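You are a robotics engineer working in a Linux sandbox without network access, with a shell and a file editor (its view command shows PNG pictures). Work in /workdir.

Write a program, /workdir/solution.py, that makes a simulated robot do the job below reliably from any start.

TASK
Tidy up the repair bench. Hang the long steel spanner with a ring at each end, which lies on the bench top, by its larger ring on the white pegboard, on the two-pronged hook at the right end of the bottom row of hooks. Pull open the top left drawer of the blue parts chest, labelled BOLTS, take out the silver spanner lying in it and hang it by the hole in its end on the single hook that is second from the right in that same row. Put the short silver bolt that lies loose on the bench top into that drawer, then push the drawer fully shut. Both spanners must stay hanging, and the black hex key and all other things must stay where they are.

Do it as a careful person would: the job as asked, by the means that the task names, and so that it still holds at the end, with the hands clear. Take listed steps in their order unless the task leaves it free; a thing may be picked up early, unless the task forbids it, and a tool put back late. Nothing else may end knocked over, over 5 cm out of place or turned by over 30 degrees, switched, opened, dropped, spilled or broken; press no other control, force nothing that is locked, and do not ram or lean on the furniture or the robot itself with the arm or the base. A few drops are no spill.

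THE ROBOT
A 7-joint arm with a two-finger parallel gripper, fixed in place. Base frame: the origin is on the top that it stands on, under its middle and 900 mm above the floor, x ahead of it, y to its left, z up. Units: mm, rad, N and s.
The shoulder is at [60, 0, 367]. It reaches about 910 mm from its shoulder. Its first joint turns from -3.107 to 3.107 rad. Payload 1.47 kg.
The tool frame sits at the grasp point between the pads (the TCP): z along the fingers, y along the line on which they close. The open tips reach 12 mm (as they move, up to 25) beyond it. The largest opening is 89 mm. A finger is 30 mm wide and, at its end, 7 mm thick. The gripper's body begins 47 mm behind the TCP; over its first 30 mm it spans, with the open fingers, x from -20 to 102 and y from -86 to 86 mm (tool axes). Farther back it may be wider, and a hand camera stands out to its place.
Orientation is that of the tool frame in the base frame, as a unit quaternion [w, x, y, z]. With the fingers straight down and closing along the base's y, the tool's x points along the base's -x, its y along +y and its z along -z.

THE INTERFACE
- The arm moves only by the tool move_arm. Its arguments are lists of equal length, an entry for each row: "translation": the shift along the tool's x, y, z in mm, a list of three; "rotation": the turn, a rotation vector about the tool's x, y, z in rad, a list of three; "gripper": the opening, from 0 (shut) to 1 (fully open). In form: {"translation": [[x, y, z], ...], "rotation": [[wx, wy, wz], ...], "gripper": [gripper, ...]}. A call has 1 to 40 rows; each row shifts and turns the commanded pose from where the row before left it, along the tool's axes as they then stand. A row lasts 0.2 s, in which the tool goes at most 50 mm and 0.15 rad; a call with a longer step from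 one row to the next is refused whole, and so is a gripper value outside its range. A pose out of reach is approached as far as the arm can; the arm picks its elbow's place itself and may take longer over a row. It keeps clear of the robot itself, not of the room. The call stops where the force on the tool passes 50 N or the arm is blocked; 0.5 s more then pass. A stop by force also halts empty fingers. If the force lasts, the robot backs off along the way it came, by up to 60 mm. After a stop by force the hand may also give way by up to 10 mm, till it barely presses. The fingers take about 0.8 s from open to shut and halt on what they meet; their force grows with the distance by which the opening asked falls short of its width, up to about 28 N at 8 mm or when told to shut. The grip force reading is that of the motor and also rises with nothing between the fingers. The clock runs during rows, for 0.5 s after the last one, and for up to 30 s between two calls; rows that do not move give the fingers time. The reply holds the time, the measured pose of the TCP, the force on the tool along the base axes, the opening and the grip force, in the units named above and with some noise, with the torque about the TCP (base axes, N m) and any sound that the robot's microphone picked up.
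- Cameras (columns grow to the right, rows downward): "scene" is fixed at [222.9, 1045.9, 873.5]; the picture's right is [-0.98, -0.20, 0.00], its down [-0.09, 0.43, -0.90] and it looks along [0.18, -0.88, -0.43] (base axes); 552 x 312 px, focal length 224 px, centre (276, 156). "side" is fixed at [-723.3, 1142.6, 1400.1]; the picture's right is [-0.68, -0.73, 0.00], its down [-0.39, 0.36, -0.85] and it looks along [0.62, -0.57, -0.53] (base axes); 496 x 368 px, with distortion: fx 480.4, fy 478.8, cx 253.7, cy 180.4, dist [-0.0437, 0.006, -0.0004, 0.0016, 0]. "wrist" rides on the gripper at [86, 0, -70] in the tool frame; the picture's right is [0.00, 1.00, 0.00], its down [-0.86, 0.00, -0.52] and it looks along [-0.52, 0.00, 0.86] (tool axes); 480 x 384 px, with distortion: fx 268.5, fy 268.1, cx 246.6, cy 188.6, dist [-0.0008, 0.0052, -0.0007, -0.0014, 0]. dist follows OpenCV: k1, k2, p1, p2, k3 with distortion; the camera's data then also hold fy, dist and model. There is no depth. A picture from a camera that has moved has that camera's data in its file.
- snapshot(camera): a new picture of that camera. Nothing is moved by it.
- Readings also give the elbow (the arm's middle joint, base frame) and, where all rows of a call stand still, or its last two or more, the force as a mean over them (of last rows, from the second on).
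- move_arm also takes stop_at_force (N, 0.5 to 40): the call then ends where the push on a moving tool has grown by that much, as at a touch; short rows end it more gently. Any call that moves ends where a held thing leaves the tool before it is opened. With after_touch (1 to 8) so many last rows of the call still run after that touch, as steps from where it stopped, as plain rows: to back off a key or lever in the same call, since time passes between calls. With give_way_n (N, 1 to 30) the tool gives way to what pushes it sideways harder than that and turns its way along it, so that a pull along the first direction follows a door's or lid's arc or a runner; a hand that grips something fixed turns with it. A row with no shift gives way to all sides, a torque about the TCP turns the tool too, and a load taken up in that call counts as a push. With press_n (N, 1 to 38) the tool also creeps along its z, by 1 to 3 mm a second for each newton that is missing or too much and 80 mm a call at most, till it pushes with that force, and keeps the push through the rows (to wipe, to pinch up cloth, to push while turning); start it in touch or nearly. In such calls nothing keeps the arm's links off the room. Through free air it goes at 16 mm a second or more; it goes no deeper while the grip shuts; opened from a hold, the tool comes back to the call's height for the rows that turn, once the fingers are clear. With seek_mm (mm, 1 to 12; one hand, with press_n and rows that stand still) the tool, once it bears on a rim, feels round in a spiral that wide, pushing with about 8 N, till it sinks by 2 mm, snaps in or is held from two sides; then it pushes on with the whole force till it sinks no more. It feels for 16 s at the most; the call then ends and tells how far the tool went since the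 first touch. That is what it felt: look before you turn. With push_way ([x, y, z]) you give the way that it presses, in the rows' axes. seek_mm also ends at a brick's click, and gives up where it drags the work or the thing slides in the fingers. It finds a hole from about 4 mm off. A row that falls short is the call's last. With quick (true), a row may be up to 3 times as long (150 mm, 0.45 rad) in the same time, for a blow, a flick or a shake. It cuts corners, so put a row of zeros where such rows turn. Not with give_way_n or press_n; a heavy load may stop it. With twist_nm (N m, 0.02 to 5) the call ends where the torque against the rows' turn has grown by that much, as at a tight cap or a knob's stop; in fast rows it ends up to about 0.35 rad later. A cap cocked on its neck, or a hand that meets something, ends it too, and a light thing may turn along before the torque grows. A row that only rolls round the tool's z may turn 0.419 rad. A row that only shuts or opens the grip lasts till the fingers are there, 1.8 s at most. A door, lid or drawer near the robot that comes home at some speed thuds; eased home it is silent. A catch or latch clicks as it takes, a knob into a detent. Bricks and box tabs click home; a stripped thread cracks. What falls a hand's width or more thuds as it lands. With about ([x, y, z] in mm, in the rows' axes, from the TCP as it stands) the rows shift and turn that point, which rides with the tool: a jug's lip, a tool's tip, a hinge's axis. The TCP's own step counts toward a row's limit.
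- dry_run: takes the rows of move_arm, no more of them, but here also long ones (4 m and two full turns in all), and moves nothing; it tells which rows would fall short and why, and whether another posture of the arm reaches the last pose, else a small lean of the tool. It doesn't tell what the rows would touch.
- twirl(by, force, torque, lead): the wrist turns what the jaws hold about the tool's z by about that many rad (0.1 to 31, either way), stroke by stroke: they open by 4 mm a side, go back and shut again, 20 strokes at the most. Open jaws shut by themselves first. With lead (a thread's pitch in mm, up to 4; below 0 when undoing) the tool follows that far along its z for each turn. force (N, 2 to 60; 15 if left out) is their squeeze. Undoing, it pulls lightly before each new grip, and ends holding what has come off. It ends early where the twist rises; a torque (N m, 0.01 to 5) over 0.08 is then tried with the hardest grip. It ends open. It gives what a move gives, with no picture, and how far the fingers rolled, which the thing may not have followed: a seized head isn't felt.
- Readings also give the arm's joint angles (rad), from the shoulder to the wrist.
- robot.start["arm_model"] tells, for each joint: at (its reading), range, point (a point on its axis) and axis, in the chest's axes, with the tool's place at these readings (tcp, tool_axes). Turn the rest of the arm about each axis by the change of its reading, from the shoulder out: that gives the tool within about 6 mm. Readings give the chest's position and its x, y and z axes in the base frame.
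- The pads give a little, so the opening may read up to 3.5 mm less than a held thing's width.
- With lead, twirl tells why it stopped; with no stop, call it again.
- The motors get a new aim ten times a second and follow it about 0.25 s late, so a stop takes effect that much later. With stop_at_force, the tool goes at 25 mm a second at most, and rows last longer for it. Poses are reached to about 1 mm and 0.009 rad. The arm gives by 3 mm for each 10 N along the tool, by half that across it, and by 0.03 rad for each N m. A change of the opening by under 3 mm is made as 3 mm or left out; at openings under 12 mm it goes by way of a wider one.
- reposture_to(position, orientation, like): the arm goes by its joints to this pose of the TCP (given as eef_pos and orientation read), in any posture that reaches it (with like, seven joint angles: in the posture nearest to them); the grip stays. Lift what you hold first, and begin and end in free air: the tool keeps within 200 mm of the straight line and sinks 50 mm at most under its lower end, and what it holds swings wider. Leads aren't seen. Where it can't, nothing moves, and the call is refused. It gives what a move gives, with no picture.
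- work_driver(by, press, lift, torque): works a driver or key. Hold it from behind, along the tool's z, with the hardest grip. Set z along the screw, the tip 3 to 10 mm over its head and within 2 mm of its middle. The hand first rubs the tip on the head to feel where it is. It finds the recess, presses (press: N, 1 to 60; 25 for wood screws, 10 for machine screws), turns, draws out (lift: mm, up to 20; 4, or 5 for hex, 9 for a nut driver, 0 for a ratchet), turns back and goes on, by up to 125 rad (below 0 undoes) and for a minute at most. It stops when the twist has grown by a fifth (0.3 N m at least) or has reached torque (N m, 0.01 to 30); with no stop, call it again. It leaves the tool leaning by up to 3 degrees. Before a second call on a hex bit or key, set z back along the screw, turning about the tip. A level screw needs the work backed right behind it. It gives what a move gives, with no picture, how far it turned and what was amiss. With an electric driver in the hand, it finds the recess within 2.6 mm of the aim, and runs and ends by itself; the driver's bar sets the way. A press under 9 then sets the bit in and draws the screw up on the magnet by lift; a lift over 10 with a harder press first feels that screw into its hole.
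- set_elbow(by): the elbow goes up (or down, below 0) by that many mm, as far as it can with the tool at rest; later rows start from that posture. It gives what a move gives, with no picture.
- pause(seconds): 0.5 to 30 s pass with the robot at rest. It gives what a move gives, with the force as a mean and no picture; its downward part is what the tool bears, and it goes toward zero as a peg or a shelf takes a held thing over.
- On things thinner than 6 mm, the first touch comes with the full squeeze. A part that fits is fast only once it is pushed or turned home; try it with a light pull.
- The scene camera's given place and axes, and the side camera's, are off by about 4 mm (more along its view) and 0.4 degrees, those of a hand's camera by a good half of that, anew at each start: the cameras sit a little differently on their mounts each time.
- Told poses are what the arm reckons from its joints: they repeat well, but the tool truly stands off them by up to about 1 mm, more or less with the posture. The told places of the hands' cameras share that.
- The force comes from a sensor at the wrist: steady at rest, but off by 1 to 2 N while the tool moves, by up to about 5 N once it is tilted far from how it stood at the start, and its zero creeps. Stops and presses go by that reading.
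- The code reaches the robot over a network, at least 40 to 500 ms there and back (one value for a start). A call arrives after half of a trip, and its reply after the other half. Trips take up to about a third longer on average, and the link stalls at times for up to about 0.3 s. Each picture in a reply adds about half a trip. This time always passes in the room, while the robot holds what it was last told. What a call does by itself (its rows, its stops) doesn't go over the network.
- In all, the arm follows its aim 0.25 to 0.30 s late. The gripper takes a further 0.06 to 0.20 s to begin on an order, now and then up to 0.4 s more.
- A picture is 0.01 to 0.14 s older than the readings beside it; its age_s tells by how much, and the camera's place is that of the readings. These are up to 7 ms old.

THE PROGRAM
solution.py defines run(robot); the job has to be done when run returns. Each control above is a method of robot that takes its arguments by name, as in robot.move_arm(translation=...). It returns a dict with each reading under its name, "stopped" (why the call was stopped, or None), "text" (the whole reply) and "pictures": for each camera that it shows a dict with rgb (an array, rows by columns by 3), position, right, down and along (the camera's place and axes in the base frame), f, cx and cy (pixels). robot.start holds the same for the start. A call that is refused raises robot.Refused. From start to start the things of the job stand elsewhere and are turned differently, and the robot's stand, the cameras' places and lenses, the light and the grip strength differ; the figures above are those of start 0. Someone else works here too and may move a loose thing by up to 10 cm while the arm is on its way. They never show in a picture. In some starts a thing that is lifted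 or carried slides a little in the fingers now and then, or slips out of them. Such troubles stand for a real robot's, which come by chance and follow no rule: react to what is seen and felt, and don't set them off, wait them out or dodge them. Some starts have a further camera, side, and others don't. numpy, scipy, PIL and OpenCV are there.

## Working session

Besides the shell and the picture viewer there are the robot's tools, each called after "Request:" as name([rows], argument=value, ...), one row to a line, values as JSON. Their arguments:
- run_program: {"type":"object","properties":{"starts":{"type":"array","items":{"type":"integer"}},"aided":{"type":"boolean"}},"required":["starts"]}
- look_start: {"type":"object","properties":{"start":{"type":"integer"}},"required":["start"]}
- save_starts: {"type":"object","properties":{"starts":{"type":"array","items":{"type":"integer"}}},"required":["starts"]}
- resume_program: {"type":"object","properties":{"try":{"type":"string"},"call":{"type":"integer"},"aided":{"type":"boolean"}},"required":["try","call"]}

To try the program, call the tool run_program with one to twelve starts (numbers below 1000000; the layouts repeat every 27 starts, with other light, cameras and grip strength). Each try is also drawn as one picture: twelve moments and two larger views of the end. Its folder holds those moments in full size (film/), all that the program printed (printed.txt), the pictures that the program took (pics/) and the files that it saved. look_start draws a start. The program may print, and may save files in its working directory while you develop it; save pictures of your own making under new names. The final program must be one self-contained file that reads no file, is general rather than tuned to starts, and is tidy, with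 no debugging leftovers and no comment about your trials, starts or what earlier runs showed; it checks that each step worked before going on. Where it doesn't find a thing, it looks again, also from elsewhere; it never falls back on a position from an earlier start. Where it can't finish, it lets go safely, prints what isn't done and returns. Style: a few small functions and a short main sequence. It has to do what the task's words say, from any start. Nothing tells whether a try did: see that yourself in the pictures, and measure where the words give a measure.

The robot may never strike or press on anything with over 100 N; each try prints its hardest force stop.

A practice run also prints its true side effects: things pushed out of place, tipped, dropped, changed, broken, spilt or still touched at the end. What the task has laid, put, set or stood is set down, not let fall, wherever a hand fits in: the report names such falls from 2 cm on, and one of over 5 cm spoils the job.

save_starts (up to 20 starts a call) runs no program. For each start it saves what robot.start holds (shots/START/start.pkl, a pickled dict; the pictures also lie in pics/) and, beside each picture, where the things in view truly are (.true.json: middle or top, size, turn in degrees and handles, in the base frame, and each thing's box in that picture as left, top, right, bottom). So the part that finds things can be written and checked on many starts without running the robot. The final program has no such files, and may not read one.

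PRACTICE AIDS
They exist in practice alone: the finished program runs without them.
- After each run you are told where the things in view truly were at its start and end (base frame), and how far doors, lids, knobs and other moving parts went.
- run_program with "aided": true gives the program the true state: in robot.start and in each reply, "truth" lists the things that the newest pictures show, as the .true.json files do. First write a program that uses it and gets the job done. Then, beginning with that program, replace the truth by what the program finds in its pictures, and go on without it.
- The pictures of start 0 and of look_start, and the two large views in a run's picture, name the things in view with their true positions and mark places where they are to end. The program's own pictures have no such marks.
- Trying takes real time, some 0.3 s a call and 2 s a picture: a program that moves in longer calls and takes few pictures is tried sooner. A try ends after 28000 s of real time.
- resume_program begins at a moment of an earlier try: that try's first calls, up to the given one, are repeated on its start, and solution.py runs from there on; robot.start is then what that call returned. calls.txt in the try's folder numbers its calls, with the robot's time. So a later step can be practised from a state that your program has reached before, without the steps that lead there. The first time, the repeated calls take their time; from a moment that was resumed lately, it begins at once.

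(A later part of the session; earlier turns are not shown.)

```bash
cd /workdir; cat dev/p_things.py dev/p_grasp.py; cat dev/t_grasp.py
```

```text
# ---------------------------------------------------------------- loose things

def mirrored(*parts):
    """The closed loop that has these points on one side of the x axis."""
    side = np.concatenate(parts)
    return np.r_[side, side[::-1] * [1, -1, 1], side[:1]]


class Thing:
    """A long flat thing that lies along -x from the middle of its ring (or head), `rest` mm above what bears it."""

    def __init__(self, name, rest, width, grip, loops):
        self.name, self.rest, self.width, self.grip, self.loops = name, rest, width, grip, loops
        self.pieces = np.concatenate([polyline(loop, 2.5) for loop in loops])
        self.middle = RIGHT * (loops[0][:, 0].min() + loops[0][:, 0].max()) / 2
        self.reach = np.ptp(loops[0][:, 0]) / 2

    def outline(self, view, pose):
        """The pieces of the outline that the chest's top does not hide."""
        points = place(pose, self.pieces[:, 0])
        u, n, _ = (points + (view.eye - points) * (CHEST[2] - points[:, 2:]) / (view.eye[2] - points[:, 2:])).T
        hidden = (points[:, 2] < CHEST[2]) & (u > 0) & (n > -2)
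        return self.pieces[~hidden] if hidden.mean() < 0.6 else self.pieces

    def template(self, yaw, cell):
        """What the edges' directions and the share of bare metal are around the thing's middle."""
        half, turn = int(self.reach / cell) + 6, Rotation.from_rotvec(yaw * UP).as_matrix()[:2] / cell
        image = np.zeros((2 * half + 1, 2 * half + 1, 3), np.float32)
        ends = (self.pieces - self.middle) @ turn.T + half
        column, row = np.int32(np.round(ends.mean(1))).T
        np.add.at(image[..., :2], (row, column), doubled(ends[:, 1] - ends[:, 0]) / len(ends))
        loops = [np.int32(16 * ((loop - self.middle) @ turn.T + half)) for loop in self.loops]
        inside = cv2.fillPoly(np.zeros(image.shape[:2], np.uint8), loops, 1, shift=4)
        around = cv2.dilate(inside, np.ones((7, 7), np.uint8)) - inside
        image[..., 2] = inside / inside.sum() - around / around.sum()
        return image


RING_SPANNER = Thing("ring spanner", 3, 12, 62, [
    mirrored(circle(0, 17.7, 0, 0, 160), [(-17, 5.9, 2), (-144, 5.9, 2)], circle(-160, 16.4, 0, 22, 180)),
    circle(0, 12, 0), circle(-160, 10.7, 0)])
SILVER_SPANNER = Thing("silver spanner", 5, 12, 58, [
    mirrored(circle(0, 10.6, 4, 0, 135), [(-10, 7.3, 2), (-20, 6.3, 2), (-40, 5.8, 2), (-70, 6.2, 2), (-100, 6.8, 2),
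                                          (-120, 7.5, 2), (-133, 9, 2)], circle(-149, 14.8, 2, 42, 140)),
    circle(0, 7, 4)])
BOLT = Thing("bolt", 9, 18, 4, [mirrored([(3.3, 8.7, 2), (-3.3, 8.7, 2), (-3.3, 4.9, 0), (-33.5, 4.9, 0)])])


def candidates(view, thing, surface, count):
    """The poses on a level surface (two opposite corners) that look most like the thing, with their scores."""
    cell, (low, high) = 2.0, np.array(surface, float)
    xs, ys = (np.arange(low[k] - 10, high[k] + 10, cell) for k in (0, 1))
    level = low[2] + thing.rest
    rgb = flat_map(view, view.rgb, level, xs, ys)
    seen = cv2.erode(flat_map(view, np.ones_like(view.rgb[..., 0]), level, xs, ys), np.ones((5, 5), np.uint8))
    metal = flat_map(view, bare(view), level, xs, ys)
    image = np.dstack([edge_field(rgb, 0.8) * seen[..., None], np.where(seen > 0.9, metal, 0.5)])
    best, yaws = np.full(seen.shape, -1.0), np.zeros(seen.shape)
    for yaw in np.linspace(0, 2 * np.pi, int(1.5 * thing.reach), endpoint=False):
        template = thing.template(yaw, cell)
        score = sum(cv2.filter2D(image[..., k], -1, template[..., k], borderType=cv2.BORDER_CONSTANT) for k in range(3))
        margin = thing.reach * np.abs([np.cos(yaw), np.sin(yaw)]) - 4
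        score[:, (xs < low[0] + margin[0]) | (xs > high[0] - margin[0])] = -1
        score[(ys < low[1] + margin[1]) | (ys > high[1] - margin[1])] = -1
        yaws[score > best], best = yaw, np.maximum(best, score)
    rows, columns = np.nonzero(best == ndimage.maximum_filter(best, 15))
    found = []
    for k in np.argsort(-best[rows, columns])[:count]:
        row, column = rows[k], columns[k]
        way = np.array([np.cos(yaws[row, column]), np.sin(yaws[row, column]), 0])
        found.append((frame((xs[column], ys[row], level) - thing.middle[0] * way, UP, way), best[row, column]))
    return found


def large_ring_first(view, pose):
    """Whether the ring at the ring spanner's pose is the larger one: how far each ring's metal reaches to the sides."""
    x, y = np.meshgrid(np.arange(-4, 4.1), np.r_[np.arange(-20, -14.9, 0.5), np.arange(15, 20.1, 0.5)])
    near, far = (view.sample(bare(view), place(pose, np.dstack([x - along, y, 0 * x]))).mean() for along in (0, 160))
    return near - far

# ---------------------------------------------------------------- grasps

def tip_depth(opening):
    """How far the finger tips reach beyond the TCP: they swing out as they close."""
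    return np.sqrt(55 ** 2 - (opening / 2 - 9) ** 2) - 30


def hand_points(opening):
    """Points along the outer edges of the fingers, their links, the gripper's body and the camera."""
    y, tip, swing = opening / 2, tip_depth(opening), np.arcsin((opening / 2 - 9) / 55) + 0.463
    knuckle = 35 + 55.5 * np.sin(swing), 55.5 * np.cos(swing) - 91
    lines = [[(15, y, tip), (15, y + 7, tip), (15, y + 7, tip - 36), (15, y, tip - 60)],
             [(7, y + 14, tip - 10), (7, y + 16, tip - 41), (7, y + 34, tip - 59), (7, *knuckle), (7, 50, knuckle[1] - 24)]]
    lines += [np.multiply(line, (-1, 1, 1)) for line in lines]
    lines += [[(-20, 0, -47), (-20, 43, -47), (-14, 50, -50), (20, 50, -50), (27, 43, -47), (27, 0, -47)],
              [(-20, 45, -47), (-27, 45, -110)], [(27, 45, -47), (32, 45, -110)], [(-30, 20, -83), (-56, 20, -83), (-56, 20, -120)],
              [(40, 6, -120), (74, 14, -78), (97, 14, -63), (110, 14, -84)]]
    side = np.concatenate([polyline(line, 6)[:, 0] for line in lines] + [[line[-1] for line in lines]])
    return np.r_[side, side * [1, -1, 1]]


def pinch(point, yaw, lean, opening):
    """The tool pose that has the finger tips just over the ground on both sides of a point on it.

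    The tool's x points to `yaw`, and the hand leans by `lean` toward its camera.
    """
    way, slope = np.array([np.cos(yaw), np.sin(yaw), 0]), np.tan(abs(lean))
    tool = frame(point + UP, -UP * np.cos(lean) - way * np.sin(lean), way)
    corner = np.copysign(15, lean), 0, tip_depth(opening)
    ahead = np.copysign(min(30, 5 / (slope + 1e-9)) - 5 * slope, lean) / 2
    return moved(tool, way * ahead - tool[:3, :3] @ corner)


def gaps(poses, points, boxes):
    """For each pose, how far the points that ride with it keep from the boxes."""
    poses = np.float32(poses)
    return box_distance(np.float32(points) @ poses[:, :3, :3].transpose(0, 2, 1) + poses[:, None, :3, 3], np.float32(boxes)).min(1)


def yaw_of(pose):
    return np.arctan2(pose[1, 0], pose[0, 0])
exec(open('/workdir/dev/offl.py').read()+open('/workdir/dev/p_grasp.py').read())
WALLS=[((0,-130,270),(208,-118,344)),((0,-130,270),(11,40,344)),((197,-130,270),(208,40,344)),((0,37,270),(208,60,344)),((-2,-1.5,353),(600,180,358)),((-2,-1.5,0),(6,180,358)),((200,-1.5,0),(600,180,358))]
CASES=[(70.7,-158.4,206),(72,-177,124),(68,-206,0),(70,-157,6),(63,-186,194),(64,-211,184),(98,-179,244),(67,-199,-28),(69,-214,-3),(71,-178,-51),(71,-180,-119),(46,-177,58),(67,-235,0),(67,-145,0),(67,-180,0)]
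th=SILVER_SPANNER
def path_gap(T,H):
    return max((gaps([moved(T,k*way) for k in range(0,110,9)],H,WALLS).min(),i) for i,way in enumerate((UP,-T[:3,2])))
for u,n,yaw in CASES:
    a=np.radians(yaw+180); way=np.array([np.cos(a),np.sin(a),0]); P=frame(np.array([u+37,n+140.4,278])+76.4*way,UP,way)
    t=time.time()
    H=hand_points(26); C=[(s,l) for s in range(38,81,3) for l in np.radians([0,6,-6,12,-12,18,-18,24,-24])]
    g=[path_gap(pinch(place(P,-s*RIGHT),a,l,26),H)[0] for s,l in C]; k=np.argmax(np.minimum(g,8)-[3*abs(c[1]) for c in C])
    print((u,n,yaw),'straight',round(float(g[k]),1),C[k][0],np.degrees(C[k][1]).round(),round(time.time()-t,1))
    if g[k]>5: continue
    out=[]
    for w in (40,52,64,76,88):
      H=hand_points(w); C=[]
      for lean in np.radians(range(-40,41,8)):
        L=min(30,8/np.tan(abs(lean)+1e-6)+8*np.tan(abs(lean)))
        d=max(d for d in np.radians(np.arange(0,75,1)) if w*np.cos(d)-L*abs(np.sin(d))>13+2*4.5)
        for y in (a+d,a-d,a+d+np.pi,a-d+np.pi):
            for s in range(40,116,5): C.append((s,y,lean))
      T=[pinch(place(P,-s*RIGHT),y,l,w) for s,y,l in C]; g=gaps(T,H,WALLS)
      for k in np.nonzero(g>2)[0]:
        s,y,l=C[k]
        out.append((*path_gap(T[k],H),g[k],w,s,np.degrees(y-a),np.degrees(y)%360,np.degrees(l)))
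    out=np.array(sorted(out,reverse=True)); print(len(out),round(time.time()-t,1)); print(np.round(out[:3],1))
```

```bash
cd /workdir; cat dev/ex_lib2.py; cat dev/ex4.py; cat dev/offl.py
```

```text
import pickle,time
np.set_printoptions(precision=2,suppress=True,linewidth=160)
ROOM=[((-800,-545,-100),(600,70,5)),((-800,-70,0),(-230,70,125)),((-38,-170,0),(562,70,362)),((-3000,58,-900),(3000,500,3000)),((-800,-45,500),(40,70,1000)),((680,-3000,-900),(1000,500,3000))]
DRAWER=((-28,-292,270),(162,-140,340))
class Bot:
    def __init__(s,robot,B):
        s.r=robot; s.B=B; s.arm=Arm(robot.start); s.log=[]; s.grip=1.0; s.boxes=list(ROOM); s.note(robot.start); s.aim=s.pose; s.hand=HAND_BALLS
    def note(s,r):
        s.last=r; T=np.eye(4); T[:3,:3]=Rotation.from_quat(r['orientation'],scalar_first=True).as_matrix(); T[:3,3]=r['eef_pos']
        s.pose=np.linalg.inv(s.B)@T; s.q=np.array(r['joint angles']); s.F=s.B[:3,:3].T@r['contact_force']; return r
    def go(s,*Ts,grip=None,step=45,**k):
        if grip is not None: s.grip=grip
        Ts=[s.aim]+list(Ts); P=[s.aim]+[p for a,b in zip(Ts,Ts[1:]) for p in between(a,b,step,.14)]
        D=[np.linalg.inv(a)@b for a,b in zip(P,P[1:])]
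        r=s.note(s.r.move_arm(translation=[d[:3,3].tolist() for d in D],rotation=[Rotation.from_matrix(d[:3,:3]).as_rotvec().tolist() for d in D],gripper=[s.grip]*len(D),**k))
        T=Ts[-1]; s.aim=T if not r['stopped'] else s.pose
        LOG('go',len(D),s.pose[:3,3],'err',s.pose[:3,3]-T[:3,3],r['stopped'],'q',s.q,'F',s.F,'op',r['opening'],r['finger_force'],[ (a,b) for a,b in r.items() if a not in('stopped', 'text', 'time_s', 'eef_pos', 'orientation', 'contact_force', 'torque', 'opening', 'finger_force', 'joint angles', 'elbow', "joints allow a turn about the tool's z of", 'chest position', 'chest axes', 'truth', 'pictures')])
        return r
    def travel(s,*Ts,alts=None):
        room=(np.linalg.inv(s.B),s.boxes)
        for attempt in range(5):
            opts=[]
            for k,TT in enumerate(alts or [Ts]):
                Q,S=s.arm.postures([s.B@T for T in TT],s.q,room,s.hand)
                opts+=[(sc,k,q) for q,sc in zip(Q[:4],S)]
            opts.sort(key=lambda o:-o[0])
            for sc,k,q in opts:
                path=s.arm.route(s.q,q,room,s.hand)
                if path: break
            LOG('plan',len(opts),sc,q,len(path))
            try:
              for a,b in zip(path,path[1:]):
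                n=int(np.abs(b-a).max()/1.2)+1
                for q in np.linspace(a,b,n+1)[1:]:
                    T=s.arm.forward(q[None])[0][0]
                    r=s.note(s.r.reposture_to(position=T[:,3].tolist(),orientation=Rotation.from_matrix(T[:,:3]).as_quat(scalar_first=True).tolist(),like=q.tolist()))
                    LOG('  repos',r['time_s'],s.pose[:3,3],s.q-q,r['stopped'])
            except s.r.Refused as e:
                LOG('REFUSED',e,s.q,q,T[:,3]); continue
            s.aim=(alts or [Ts])[k][0]; return
    def snap(s,tag='',cam='wrist'):
        r=s.r.snapshot(camera=cam); s.log.append((tag,cam,r)); r['pose']=s.pose; return r
    def truth(s,name):
        r=s.r.snapshot(camera='wrist')
        return [t for t in r['truth'] if t['name']==name]
    def save(s): pickle.dump((s.B,s.log),open('log.pkl','wb'))
def bench_truth(start):
    h=[t for t in start['truth'] if t['name']=='bottom right pegboard hook'][0]; a=np.radians(h['yaw'])
    return frame([h['top'][0],h['top'][1],0],[0,0,1],np.array([np.cos(a),np.sin(a),0]))
def LOG(*a):
    with open('dbg.txt','a') as f: print(*a,file=f)
def looks(p,d,tilt=20):
    out=[]; t=np.radians(tilt)
    for a in np.radians(np.arange(0,360,45)):
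        h=np.array([np.cos(a),np.sin(a),0]); T=frame((0,0,0),-UP*np.cos(t)+h*np.sin(t),h)
        T[:3,3]=p-T[:3,:3]@(np.array([86,0,-70])+d*unit([-.38,0,.92])); out.append([T])
    return out
def run(robot):
    b=Bot(robot,bench_truth(robot.start)); Bi=np.linalg.inv(b.B)
    try:
        if b.aim[1,3]>-200: b.go(moved(b.aim,(-200-b.aim[1,3])*IN))
        b.travel(alts=looks(np.array([-150,-290,0.]),480)); r=b.snap('survey')
        t=[t for t in robot.start['truth']+r['truth'] if t['name']=='axle bolt'][-1]; p=place(Bi,t['centre'])
        b.travel(alts=looks(p,190,10)); b.snap('bolt')
        b.travel(alts=looks(np.array([-68,-342,0.]),240,15)); b.snap('ring')
        a=np.radians(40); z=np.array([0,np.sin(a),-np.cos(a)])
        K=frame([67,-165,298]-8*z,z,-IN)
        V=moved(K,-100*z)
        b.travel(V,K,moved(K,-120*IN),moved(V,-120*IN)); r=b.snap('knob')
        b.go(moved(K,-30*z),grip=.5)
        b.go(K,step=15,stop_at_force=8)
        b.go(K,grip=0)
        b.go(moved(K,-110*IN),step=15); f=b.F
        b.go(moved(K,-135*IN),step=5,stop_at_force=10); o=b.pose[1,3]-K[1,3]
        b.go(b.aim,grip=.5); b.go(moved(b.aim,-70*z))
        b.boxes.append(DRAWER)
        V=frame([67,-150,440],-UP,-IN)
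        b.go(moved(b.aim,90*UP),V,grip=1); r=b.snap('in')
        t=[t for t in r['truth'] if t['name']=='spanner'][0]
        print('F',f,'open',o,'spanner',place(Bi,t['centre']),t['yaw']-np.degrees(np.arctan2(b.B[1,0],b.B[0,0])))
    finally: b.save()
import sys,time; sys.path.insert(0,'/workdir/dev')
from util import *
from ex_lib import pose_of
CHEST=(598,180,358); BENCH=((-730,-400),(625,200)); KNOB=np.array([104,-25,298.]); ORG=np.array([-37,-140.4,0])
exec(open('/workdir/dev/p_head.py').read()+open('/workdir/dev/p_vis.py').read()+open('/workdir/dev/p_find.py').read()+open('/workdir/dev/p_things.py').read())
def calib(s):
    F=finger_outline(s['opening']); P,sc=refine([View(s['pictures']['wrist'],pose_of(s))],lambda v,p:F,np.eye(4),[8,6,8,0,0,.01]); return -P[:3,3]
import glob
def runviews(run):
    B,log=pickle.load(open(f'/workdir/runs/{run}/log.pkl','rb')); s,_,th=start(int(run.split('start')[1])); sh=calib(s)
    C=moved(B,B[:3,:3]@ORG); out={}
    for t,c,r in log:
        p=dict(r['pictures'][c]); p['position']=p['position']+(B@r['pose'])[:3,:3]@sh; v=View(p,C); v.p=p; v.truth={x['name']:x for x in r['truth']}; out[t]=v
    return C,out,th
def true_pose(C,t):
    a=np.radians(t['yaw']); return np.linalg.inv(C)@frame(t['centre'],UP,np.array([np.cos(a),np.sin(a),0]))
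def rect(v,P,x0,x1,y0,y1,z,s):
    X,Y=np.meshgrid(np.arange(x0,x1,1/s),np.arange(y1,y0,-1/s))
    im=cv2.remap(np.uint8(v.rgb[:,:,::-1]),v.project(place(P,np.dstack([X,Y,X*0+z]))),None,cv2.INTER_CUBIC)
    for x in range(-200,200,10):
        for y in range(-200,200,10):
            if x0<=x<x1 and y0<y<=y1: cv2.circle(im,(int((x-x0)*s),int((y1-y)*s)),1,(0,0,255) if x and y else (0,255,0),-1)
    return im
DATA=[r.split('/')[-1] for r in sorted(glob.glob('/workdir/runs/00[78]_*'))]
```

```bash
cd /workdir; cat dev/t_things2.py; cat dev/t_frame.py; cat dev/util.py; cat mont.py; ls runs; ls runs/008* | head -30; cat shots/0/pics/000_scene.true.json | head -c 3000
```

```text
exec(open('/workdir/dev/offl.py').read())
TOP=((-730,-400,0),(625,200,0)); FLOOR=((11,-118,278),(197,37,278))
def err(P,thing,T,off):
    m=place(P,thing.middle); return np.round(np.r_[(m-T[:3,3])[:2],(np.degrees(np.arctan2(P[1,0],P[0,0])-np.arctan2(T[1,0],T[0,0]))-off+180)%360-180]).astype(int)
ims=[]
for run in DATA:
    C,V,th=runviews(run); print(run,end='')
    for tag,thing,name,surf,off in (('survey',BOLT,'axle bolt',TOP,180),('bolt',BOLT,'axle bolt',TOP,180),('in',SILVER_SPANNER,'spanner',FLOOR,180),('ring',RING_SPANNER,'19 mm ring spanner',((-100,-320,0),(50,-80,0)),-90)):
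        v=V[tag]; t=time.time(); T=true_pose(C,v.truth.get(name,th.get(name)))
        c=candidates(v,thing,surf,4)
        sp=[4,4,0,0,0,6/thing.reach]
        if thing is RING_SPANNER: c=[c[0],(c[0][0]@frame(2*thing.middle,UP,-RIGHT),0)]
        r=[refine([v],thing.outline,P,sp,400) for P,s in c]
        print(' |',tag,err(r[0][0],thing,T,off),*[f'{s:.2f}/{q[1]:.2f}' for (P,s),q in zip(c[:3],r)],end='')
        if tag=='survey' and len(ims)<6:
            im=None
            for P,s in c: im=draw(v,thing.pieces,P,1.2,im)
            ims.append(im)
    print()
cv2.imwrite('/workdir/v/a.png',np.vstack([np.hstack(ims[:3]),np.hstack(ims[3:])]))
exec(open('/workdir/dev/offl.py').read())
def e(C,P):
    D=np.linalg.inv(C)@P; return np.round(np.r_[place(D,(100,0,300))-(100,0,300),np.degrees(np.arctan2(D[1,0],D[0,0]))],1)
for run in DATA:
    C,V,th=runviews(run); s,_,_=start(int(run.split('start')[1]))
    pics=[s['pictures'][c] for c in ('scene','wrist')]; I=np.eye(4)
    P,_=locate_bench(pics); P,s0=refine([View(p,I) for p in pics],chest_outline,P,[150,45,0,0,0,.13],8000)
    P1,s1=refine([View(p,I) for p in pics+[V['survey'].p]],chest_outline,P,[25,25,0,0,0,.07],3000)
    P1b,s1b=refine([View(p,I) for p in [V['survey'].p]],chest_outline,P,[25,25,0,0,0,.07],3000)
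    k=View(V['knob'].p,I)
    P2,s2=refine([k],corner_outline,P1,[12,12,0,0,0,.03])
    P3,s3=refine([k],drawer_outline,P2,[0,60,0,0,0,0])
    T=true_pose(C,V['ring'].truth['19 mm ring spanner'])@frame((0,-80,0),UP,-IN); T,_=refine([V['ring']],RING_SPANNER.outline,T,[4,4,0,0,0,.05],300)
    print(run[4:],e(C,P),e(C,P1),f'{s1:.2f}',e(C,P1b),f'{s1b:.2f}',e(C,P2),f'{s2:.2f}',e(C,P3)[1],f'{s3:.2f}',round(large_ring_first(V['ring'],T),2))
import numpy as np, cv2, pickle, sys
sys.path.insert(0,'/workdir')
from mont import mont
np.set_printoptions(precision=2,suppress=True,linewidth=160)
def load(run):
    B,log=pickle.load(open(f'/workdir/runs/{run}/log.pkl','rb'))
    return B,[(t,r['pictures'][c]) for t,c,r in log]
def KD(p): return np.array([[p['f'],0,p['cx']],[0,p.get('fy',p['f']),p['cy']],[0,0,1.]]),np.array(p.get('dist',np.zeros(5)),float)
def camR(p):
    U,_,V=np.linalg.svd(np.array([p['right'],p['down'],p['along']])); return U@V
def proj(p,B,X):
    X=np.atleast_2d(X)@B[:3,:3].T+B[:3,3]; C=(X-p['position'])@camR(p).T
    K,D=KD(p); return cv2.projectPoints(C,np.zeros(3),np.zeros(3),K,D)[0][:,0]
def ray(p,B,uv):
    K,D=KD(p); n=cv2.undistortPoints(np.array([[uv]],float),K,D)[0,0]
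    d=camR(p).T@np.r_[n,1]; return B[:3,:3].T@(p['position']-B[:3,3]),B[:3,:3].T@d/np.linalg.norm(d)
def tri(B,obs):
    A=np.zeros((3,3));b=np.zeros(3)
    for p,uv in obs:
        o,d=ray(p,B,uv); M=np.eye(3)-np.outer(d,d); A+=M;b+=M@o
    X=np.linalg.solve(A,b); return X,[np.round(proj(p,B,X)[0]-uv,1).tolist() for p,uv in obs]
def onplane(p,B,uv,ax,val):
    o,d=ray(p,B,uv); return o+d*(val-o[ax])/d[ax]
def crop(p,c,r=40,s=6,grid=10):
    im=p['rgb'][:,:,::-1]; x0,y0=int(c[0]-r),int(c[1]-r)
    M=np.array([[s,0,-s*x0],[0,s,-s*y0]],float)
    o=cv2.warpAffine(np.ascontiguousarray(im),M,(2*r*s,2*r*s),flags=cv2.INTER_CUBIC)
    for x in range((x0//grid+1)*grid,x0+2*r,grid):
        cv2.line(o,((x-x0)*s,0),((x-x0)*s,8),(0,0,255)); cv2.putText(o,str(x),((x-x0)*s-12,20),0,.35,(0,0,255))
    for y in range((y0//grid+1)*grid,y0+2*r,grid):
        cv2.line(o,(0,(y-y0)*s),(8,(y-y0)*s),(0,0,255)); cv2.putText(o,str(y),(9,(y-y0)*s+3),0,.35,(0,0,255))
    for x in range((x0//grid+1)*grid,x0+2*r,grid):
        for y in range((y0//grid+1)*grid,y0+2*r,grid): cv2.circle(o,((x-x0)*s,(y-y0)*s),1,(255,0,0),-1)
    return o
def ortho(p,B,o,ex,ey,w,h,s=1.0):
    gx,gy=np.meshgrid(np.arange(int(w*s))/s,np.arange(int(h*s))/s)
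    X=np.array(o)+gx.reshape(-1,1)*np.array(ex)+gy.reshape(-1,1)*np.array(ey)
    uv=proj(p,B,X).astype(np.float32).reshape(gx.shape+(2,))
    return cv2.remap(np.ascontiguousarray(p['rgb'][:,:,::-1]),uv[...,0],uv[...,1],cv2.INTER_CUBIC)
import json
def start(i):
    s=pickle.load(open(f'/workdir/shots/{i}/start.pkl','rb'))
    th={}
    for c in s['pictures']:
        for t in json.load(open(f'/workdir/shots/{i}/pics/000_{c}.true.json'))['things']: th[t['name']]=t
    h=th['bottom right pegboard hook']; a=np.radians(h['yaw'])
    B=np.eye(4); B[:2,:2]=[[np.cos(a),-np.sin(a)],[np.sin(a),np.cos(a)]]; B[:2,3]=h['top'][:2]
    return s,B,th
def drawbox(im,p,B,lo,hi,s,col=(0,255,0)):
    import itertools
    C=np.array(list(itertools.product(*zip(lo,hi))),float)
    for i in range(8):
        for j in range(i):
            if (C[i]!=C[j]).sum()==1:
                X=np.linspace(C[i],C[j],12); W=X@B[:3,:3].T+B[:3,3]
                d=(W-p['position'])@p['along']; ok=d>0.5*np.linalg.norm(W-p['position'],axis=1)
                if ok.sum()>1: cv2.polylines(im,[np.int32((proj(p,B,X[ok])+.5)*s*8-4)],False,col,1,cv2.LINE_AA,3)
def big(p,s): return cv2.resize(np.ascontiguousarray(p['rgb'][:,:,::-1]),None,fx=s,fy=s,interpolation=cv2.INTER_CUBIC)
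def grid(im,o,ex,ey,s,step=10):
    h,w=im.shape[:2]
    for k in range(int(w/s/step)+1):
        cv2.putText(im,str(int(o[0]+ex*k*step)),(int(k*step*s)-10,10),0,.35,(0,0,255))
        for j in range(int(h/s/step)+1): cv2.circle(im,(int(k*step*s),int(j*step*s)),1,(255,0,0),-1)
    for j in range(int(h/s/step)+1): cv2.putText(im,str(int(o[1]+ey*j*step)),(0,int(j*step*s)+3),0,.35,(0,0,255))
    return im
def draw(view,pieces,pose,s=2,im=None,col=(0,255,0)):
    if im is None: im=cv2.resize(np.uint8(view.rgb[:,:,::-1]),None,fx=s,fy=s,interpolation=cv2.INTER_CUBIC)
    uv=view.project(pieces@pose[:3,:3].T+pose[:3,3])
    for a,b in uv: cv2.line(im,tuple(np.int32(((a+.5)*s-.5)*8)),tuple(np.int32(((b+.5)*s-.5)*8)),col,1,cv2.LINE_AA,3)
    return im
import sys,cv2,numpy as np
def mont(files,cols,out,scale=1.0):
    ims=[cv2.imread(f) if isinstance(f,str) else f for f in files]
    h=max(i.shape[0] for i in ims); w=max(i.shape[1] for i in ims)
    rows=(len(ims)+cols-1)//cols
    M=np.zeros((rows*h,cols*w,3),np.uint8)
    for k,i in enumerate(ims):
        M[k//cols*h:k//cols*h+i.shape[0],k%cols*w:k%cols*w+i.shape[1]]=i
    if scale!=1: M=cv2.resize(M,None,fx=scale,fy=scale,interpolation=cv2.INTER_CUBIC if scale>1 else cv2.INTER_AREA)
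    cv2.imwrite(out,M)
if __name__=='__main__':
    mont(sys.argv[4:],int(sys.argv[2]),sys.argv[1],float(sys.argv[3]))
003_start1
004_start1
004_start20
005_start4
006_start26
007_start2
007_start4
007_start5
007_start9
008_start12
008_start13
008_start15
008_start17
008_start18
008_start19
008_start21
008_start22
008_start23
008_start24
008_start26
runs/008_start12:
calls.txt
dbg.txt
film
film.png
log.pkl
pics
printed.txt
solution.py

runs/008_start13:
calls.txt
dbg.txt
film
film.png
log.pkl
pics
printed.txt
solution.py

runs/008_start15:
calls.txt
dbg.txt
film
film.png
log.pkl
pics
printed.txt
solution.py

{"time_s": 0.0, "things": [{"name": "19 mm ring spanner", "centre": [339.0, 298.0, 3.0], "size": [38.0, 6.0, 197.0], "yaw": -135.0, "tilt": 90, "foot_top_z": [0.0, 6.0], "box": [271, 237, 298, 266]}, {"name": "bottom right pegboard hook", "top": [532.0, 8.0, 723.0], "size": [6.0, 42.0], "yaw": -135.0}, {"name": "bolts drawer", "centre": [442.0, 4.0, 297.0], "handles": [[374.0, 71.0, 298.0]], "moves": "slides", "axis": [-0.71, 0.71, 0.0], "now": 0.0, "shut_open": [0.0, 120.0], "box": [266, 158, 297, 179]}, {"name": "bottom third pegboard hook", "top": [717.0, 182.0, 723.0], "size": [6.0, 38.0], "yaw": -135.0}, {"name": "axle bolt", "centre": [369.0, 429.0, 9.0], "size": [41.0, 20.0, 18.0], "yaw": 95.0, "tilt": 0, "foot_top_z": [0.0, 18.0]}, {"name": "inner tube box", "centre": [657.0, 121.0, 588.0], "size": [60.0, 50.0, 120.0], "yaw": -135.0, "tilt": 0, "foot_top_z": [528.0, 648.0], "box": [213, 102, 232, 131]}, {"name": "13 mm ring spanner", "centre": [537.0, 3.0, 854.0], "size": [32.0, 6.0, 161.0], "yaw": -135.0, "tilt": 0, "foot_top_z": [773.0, 934.0], "box": [249, 31, 257, 71]}, {"name": "nuts drawer", "centre": [304.0, -134.0, 297.0], "handles": [[236.0, -66.0, 298.0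]], "moves": "slides", "axis": [-0.71, 0.71, 0.0], "now": 0.0, "shut_open": [0.0, 120.0], "box": [296, 149, 324, 169]}, {"name": "caps drawer", "centre": [442.0, 4.0, 207.0], "handles": [[374.0, 71.0, 208.0]], "moves": "slides", "axis": [-0.71, 0.71, 0.0], "now": 0.0, "shut_open": [0.0, 120.0], "box": [267, 171, 296, 194]}, {"name": "15 mm ring spanner", "centre": [663.0, 129.0, 848.0], "size": [34.0, 6.0, 173.0], "yaw": -135.0, "tilt": 0, "foot_top_z": [761.0, 934.0], "box": [208, 30, 220, 76]}, {"name": "brake pads box", "centre": [742.0, 206.0, 558.0], "size": [80.0, 30.0, 60.0], "yaw": -135.0, "tilt": 0, "foot_top_z": [528.0, 588.0], "box": [186, 119, 208, 136]}, {"name": "links drawer", "centre": [304.0, -134.0, 207.0], "handles": [[236.0, -66.0, 208.0]], "moves": "slides", "axis": [-0.71, 0.71, 0.0], "now": 0.0, "shut_open": [0.0, 120.0], "box": [294, 162, 322, 183]}]}
```

View /workdir/start0/pics/000_side.png

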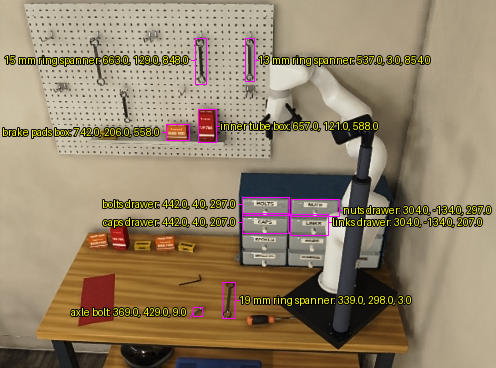

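```bash
cd /workdir; ls runs/004_start1/pics runs/005_start4/pics runs/006_start26/pics runs/008_start12/pics | head -120; cat dev/ex3.py; cat runs/008_start12/calls.txt | head -40; cat runs/008_start12/dbg.txt | cut -c1-260 | head -50
```

```text
runs/004_start1/pics:
000_scene.json
000_scene.png
000_side.json
000_side.png
000_wrist.json
000_wrist.png
009_wrist.json
009_wrist.png
011_wrist.json
011_wrist.png
013_wrist.json
013_wrist.png
016_wrist.json
016_wrist.png
018_wrist.json
018_wrist.png
029_wrist.json
029_wrist.png
039_wrist.json
039_wrist.png
042_wrist.json
042_wrist.png
044_wrist.json
044_wrist.png
049_wrist.json
049_wrist.png
056_wrist.json
056_wrist.png
057_side.json
057_side.png

runs/005_start4/pics:
000_scene.json
000_scene.png
000_side.json
000_side.png
000_wrist.json
000_wrist.png

runs/006_start26/pics:
000_scene.json
000_scene.png
000_side.json
000_side.png
000_wrist.json
000_wrist.png
012_side.json
012_side.png
014_side.json
014_side.png
016_side.json
016_side.png
019_side.json
019_side.png
027_side.json
027_side.png
029_side.json
029_side.png
031_side.json
031_side.png
034_side.json
034_side.png

runs/008_start12/pics:
000_scene.json
000_scene.png
000_side.json
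000_side.png
000_wrist.json
000_wrist.png
002_wrist.json
002_wrist.png
014_wrist.json
014_wrist.png
019_wrist.json
019_wrist.png
025_wrist.json
025_wrist.png
036_wrist.json
036_wrist.png
def run(robot):
    b=Bot(robot,bench_truth(robot.start)); Bi=np.linalg.inv(b.B)
    try:
        c=robot.start['pictures']['side']; eye=place(Bi,c['position']); d=Bi[:3,:3]@c['along']; dn=Bi[:3,:3]@c['down']
        t=[t for t in robot.start['truth'] if t['name']=='axle bolt'][0]; p=place(Bi,t['centre'])
        b.go(moved(b.aim,-100*IN))
        for x in (-d,np.cross(dn,d)):
            for dist in (280,330,380,430,500,600):
                T=frame(eye+d*dist+dn*70,dn,x)
                Q,S=b.arm.postures([b.B@T],b.q,(Bi,b.boxes),b.hand)
                LOG(dist,len(Q))
                if len(Q): break
            else: continue
            b.travel(T)
            for g in (1,.36,.2,0):
                b.go(T,grip=g); b.snap('hand','side')
        T=frame(p+[60,-40,120],-UP,-RIGHT+.5*IN); b.travel(T); b.go(T,grip=1); b.snap('bolt')
        for o in ([0,0,60],[-60,-30,60]):
            b.go(frame(p+o,-UP,-RIGHT+.5*IN)); b.snap('bolt')
    finally: b.save()
1 2.1 s reposture_to
2 2.3 s snapshot
3 5.0 s reposture_to
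4 7.7 s reposture_to
5 9.8 s reposture_to
6 12.6 s reposture_to
7 15.3 s reposture_to
8 17.3 s reposture_to
9 19.6 s reposture_to
10 21.4 s reposture_to
11 21.6 s snapshot
12 24.0 s reposture_to
13 25.9 s reposture_to
14 27.9 s reposture_to
15 28.1 s snapshot
16 30.0 s reposture_to
17 32.1 s reposture_to
18 34.0 s reposture_to
19 35.6 s reposture_to
20 35.8 s snapshot
21 37.5 s move_arm
22 39.4 s move_arm
23 41.0 s move_arm
24 43.3 s move_arm
25 45.2 s move_arm
26 46.5 s move_arm
27 47.6 s move_arm
28 50.1 s move_arm
29 50.4 s snapshot
plan 32 63.96264765923633 [ 1.32 -1.24 -0.86  2.27 -0.59  2.1  -2.37] 2
  repos 2.1 [-124.38 -264.53  384.3 ] [-0.02  0.03 -0.    0.    0.01 -0.02 -0.02] None
plan 28 39.026535016784834 [ 1.77 -0.43 -1.53  2.81  2.07 -0.38 -2.7 ] 6
  repos 5.0 [  29.77 -264.25  562.1 ] [-0.03  0.05 -0.03 -0.    0.05 -0.01 -0.05] None
  repos 7.7 [ 203.22 -630.31  453.  ] [-0.01 -0.    0.01  0.02  0.   -0.01  0.  ] None
  repos 9.8 [ 211.14 -534.86  335.6 ] [ 0.    0.01 -0.01 -0.    0.01 -0.01 -0.01] None
  repos 12.6 [-109.25 -377.95   80.4 ] [ 0.   -0.01  0.   -0.    0.    0.01 -0.  ] None
  repos 15.3 [ -94.89 -307.17   81.5 ] [-0.01 -0.01 -0.   -0.   -0.05  0.01  0.03] None
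  repos 17.3 [ -18.53 -317.63  116.5 ] [-0.11  0.03  0.03  0.01 -0.28  0.01  0.2 ] None
  repos 19.6 [  -1.41 -371.66  206.6 ] [-0.12  0.06  0.13  0.02 -0.04  0.06  0.06] None
  repos 21.4 [-172.18 -199.05  111.3 ] [-0.01 -0.05  0.02  0.02 -0.08 -0.04  0.08] None
plan 32 50.5936665569852 [ 1.87  0.12 -2.7   2.73  0.34  0.74 -2.68] 3
  repos 24.0 [ -33.66 -469.52  256.1 ] [-0.04 -0.02  0.03 -0.   -0.01 -0.02 -0.  ] None
  repos 25.9 [  34.37 -371.94  150.7 ] [-0.15  0.    0.15 -0.01  0.05  0.   -0.03] None
  repos 27.9 [ -43.84 -366.14  148.  ] [-0.12  0.01  0.13  0.    0.03  0.   -0.02] None
plan 4 16.222099883089157 [ 1.94 -0.28 -2.73  1.77 -2.51 -1.21 -1.85] 4
  repos 30.0 [ -37.19 -351.71  113.  ] [-0.17 -0.01  0.17 -0.   -0.01  0.01  0.02] None
  repos 32.1 [ 281.64 -377.52  225.1 ] [-0.07 -0.02  0.08 -0.01 -0.06  0.04  0.04] None
  repos 34.0 [ 263.89 -509.68  176.6 ] [-0.02 -0.    0.02  0.   -0.01  0.01 -0.  ] None
  repos 35.6 [  66.19 -234.05  380.6 ] [-0.11 -0.01  0.14  0.   -0.04  0.02  0.04] None
go 2 [  66.4  -189.58  327.4 ] err [-0.6  -0.15  0.29] None q [ 1.88 -0.36 -2.54  1.85 -2.55 -1.01 -1.81] F [-0.78 -1.48  1.3 ] op 44.5 0.0 []
go 2 [  67.1  -170.34  303.9 ] err [ 0.1  -0.2  -0.23] None q [ 1.91 -0.41 -2.52  1.87 -2.56 -0.93 -1.8 ] F [-0.49 -1.63  0.9 ] op 44.5 0.0 []
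go 1 [  67.32 -170.41  303.9 ] err [ 0.32 -0.27 -0.23] None q [ 1.94 -0.4  -2.56  1.87 -2.53 -0.94 -1.83] F [ 1.06 -2.47  1.  ] op 17.9 28.1 [('mean force', [-1.32, -1.4, 1.04])]
go 8 [  67.6 -276.9  303.7] err [ 0.6   3.24 -0.43] None q [ 1.71 -0.41 -2.58  1.87 -2.59 -1.07 -2.  ] F [3.89 2.76 0.9 ] op 17.9 27.6 []
go 6 [  67.39 -290.55  303.7 ] err [ 0.39 14.59 -0.43] stopped in row 6: the force on the tool changed by as much as was asked; the commanded pose now lies on the row's line, as far along as the tool got q [ 1.71 -0.41 -2.62  1.87 -2.58 -1.1  -2.03] F [-0.   -
go 1 [  67.39 -290.55  303.7 ] err [0. 0. 0.] None q [ 1.71 -0.41 -2.62  1.87 -2.58 -1.1  -2.03] F [-0.42 -1.41  1.  ] op 44.1 0.2 [('mean force', [-1.4, -0.69, 1.03])]
go 2 [  66.96 -336.51  357.9 ] err [-0.42 -0.97  0.58] None q [ 1.63 -0.38 -2.62  1.74 -2.62 -1.28 -2.  ] F [-0.64 -1.91  1.4 ] op 44.1 0.1 []
go 9 [  66.68 -180.52  441.3 ] err [ -0.32 -30.52   1.3 ] None q [ 2.71 -0.39 -3.06  1.2  -3.06 -1.51 -1.15] F [ 0.14 -0.14  0.5 ] op 88.9 0.0 [('out of reach, approached as far as the arm can', 'row 9 (row 9: joint 3, 5 at its end (1 is at the shoulder); shor
```

View /workdir/runs/008_start12/film.png

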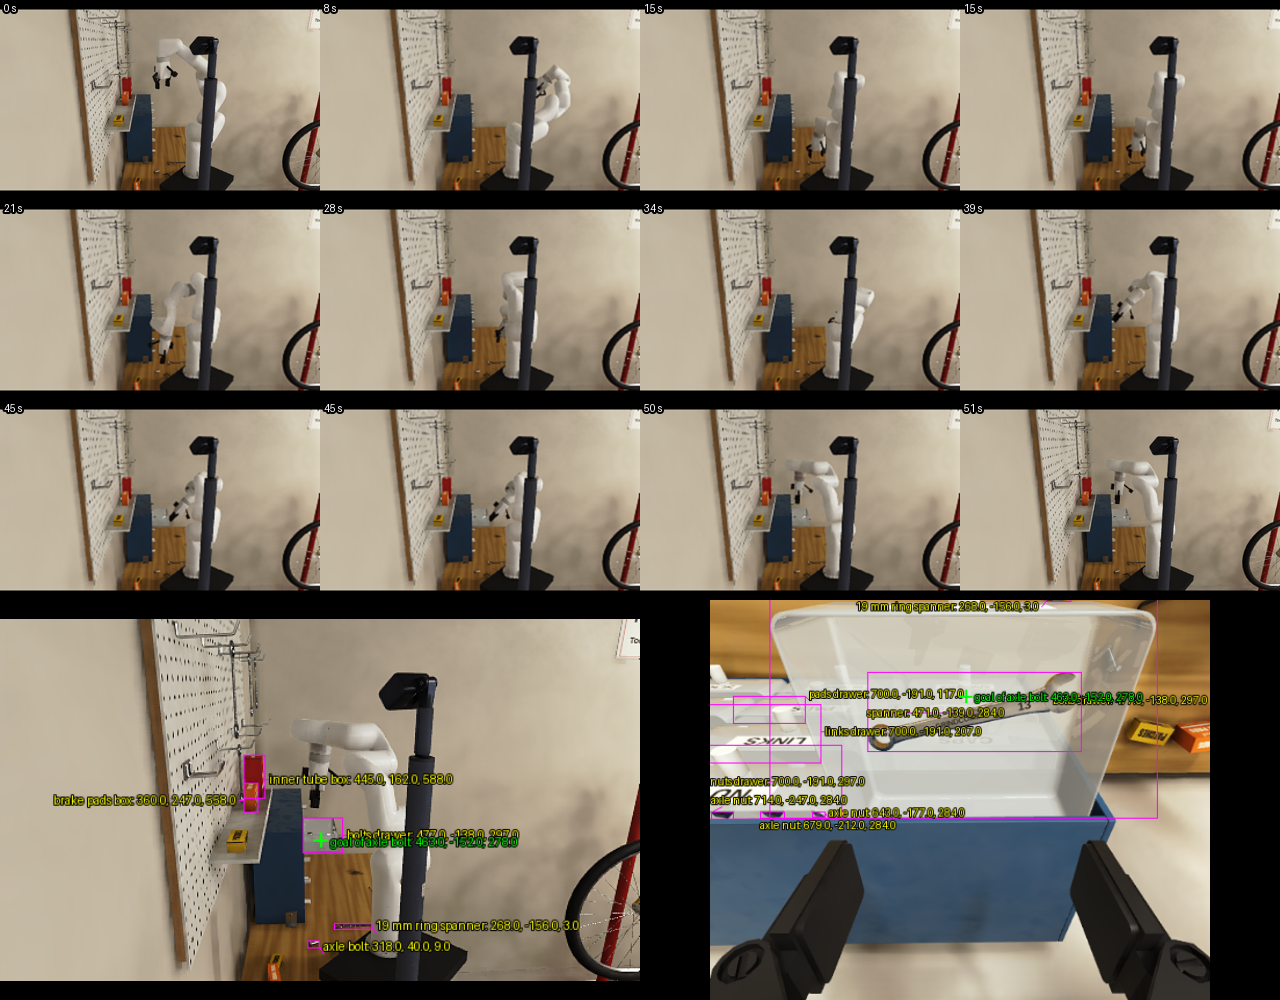

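```bash
cd /workdir; python mont.py v/a.png 3 1 runs/004_start1/pics/0{09,11,13,16,18,29}_wrist.png; cat dev/ex2.py | head -60
```

```text
def run(robot):
    b=Bot(robot,bench_truth(robot.start))
    try:
        a=np.radians(40); z=np.array([0,np.sin(a),-np.cos(a)])
        K=frame([67,-160,298]-8*z,z,-IN)
        V=moved(K,-100*z)
        b.travel(V,K,moved(K,-120*IN),moved(V,-120*IN)); b.snap('knob far')
        b.go(moved(V,[-60,0,0])); b.snap('knob left')
        b.go(moved(K,-50*z),grip=.5); b.snap('knob near')
        b.go(K,step=15,stop_at_force=8); b.snap('knob at')
        b.go(K,grip=0); b.snap('knob held')
        for d in (10,30,60,90,110,118,121,124):
            b.go(moved(K,-d*IN),step=8)
            if b.F[1]>25 and d>100: break
        b.snap('pulled')
        b.go(b.aim,grip=.5); b.go(moved(b.aim,-70*z))
        b.boxes.append(DRAWER)
        V=frame([67,-240,480],-UP,-IN)
        b.travel(V); b.go(V,grip=1); b.snap('in1')
        b.go(frame([67,-240,400],-UP,-IN)); b.snap('in2')
        b.go(frame([67,-160,420],-UP,-IN)); b.snap('in3')
        for x in (RIGHT,-RIGHT):
            V=frame([67,-205,400],-UP,x)
            b.travel(moved(V,60*UP),V); b.go(V); b.snap('in4')
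        b.snap('','side')
    finally: b.save()
```

View /workdir/v/a.png

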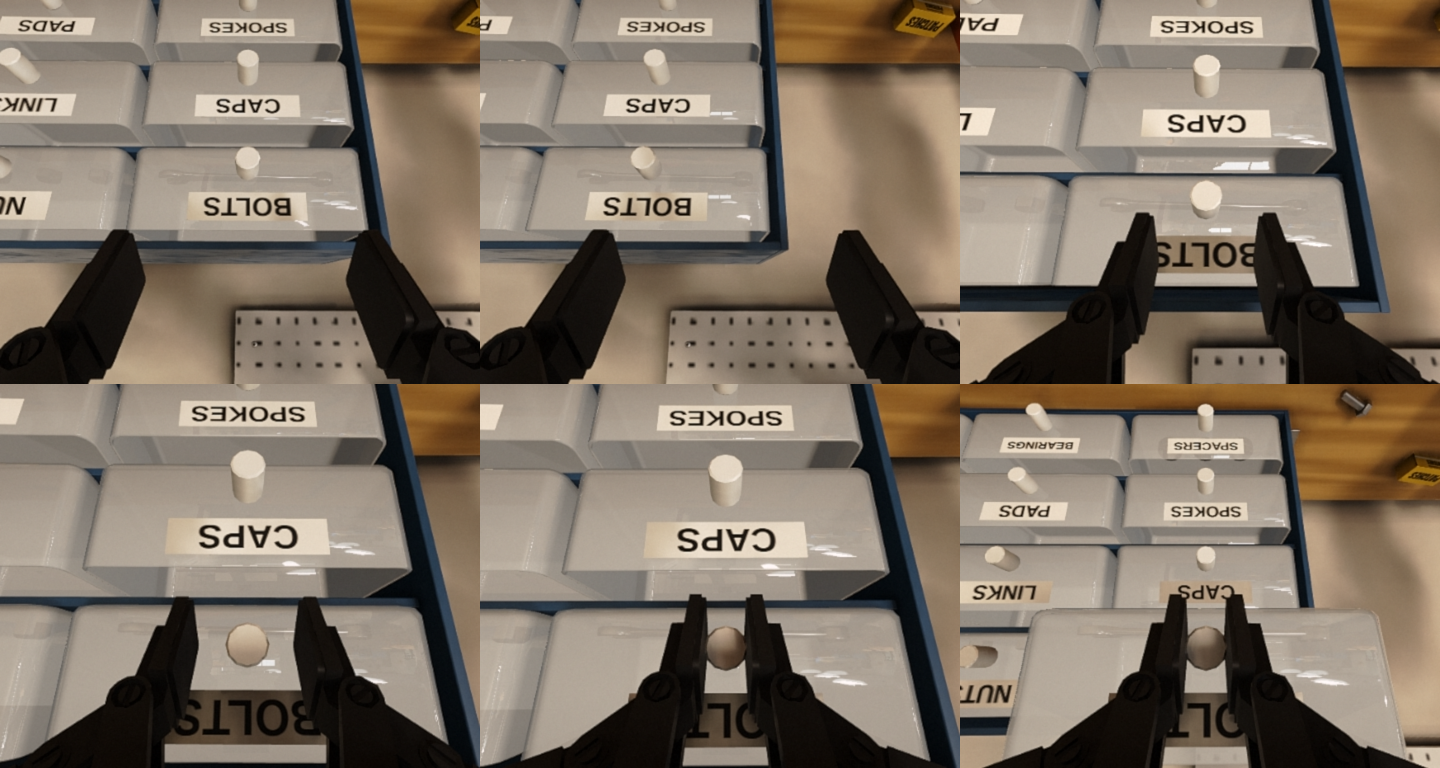

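```bash
cd /workdir; ls runs/003_start1/pics | grep png; cat dev/ex1.py; python mont.py v/a.png 3 1 $(ls runs/003_start1/pics/*wrist.png | sed -n 2,10p)
```

```text
000_scene.png
000_side.png
000_wrist.png
002_wrist.png
004_wrist.png
009_wrist.png
012_wrist.png
014_wrist.png
016_wrist.png
019_wrist.png
021_wrist.png
023_wrist.png
026_wrist.png
027_scene.png
028_side.png
def run(robot):
    b=Bot(robot); B=bench_truth(robot.start); print([m for m in dir(robot) if not m.startswith('_')])
    try:
        T=B@frame([-68,-342,250],[0,0,-1],[-1,0,0])
        r=b.go(T); print(r.keys()); print(r['text'])
        r=b.snap(tag='bench'); print(r.keys()); print(r['text'])
        b.go(B@frame([-68,-342,100],[0,0,-1],[-1,0,0])); b.snap(tag='bench2')
        b.go(B@frame([-68,-342,500],[0,0,-1],[-1,0,0]))
        T=B@frame([0,-200,680],[0,1,0],[0,0,1])
        tr,ro=b.rows(T)
        r=robot.dry_run(translation=tr,rotation=ro,gripper=[1]*len(tr)); print(r)
        b.repos(T); b.snap(tag='hookR')
        for p in [(0,-100,680),(-60,-100,700),(60,-100,700),(-130,-250,700),(-254,-100,680),(-314,-100,700),(-194,-100,700)]:
            b.go(B@frame(p,[0,1,0],[0,0,1])); b.snap(tag=str(p))
        b.snap('scene'); b.snap('side')
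    finally: b.save(B)
```

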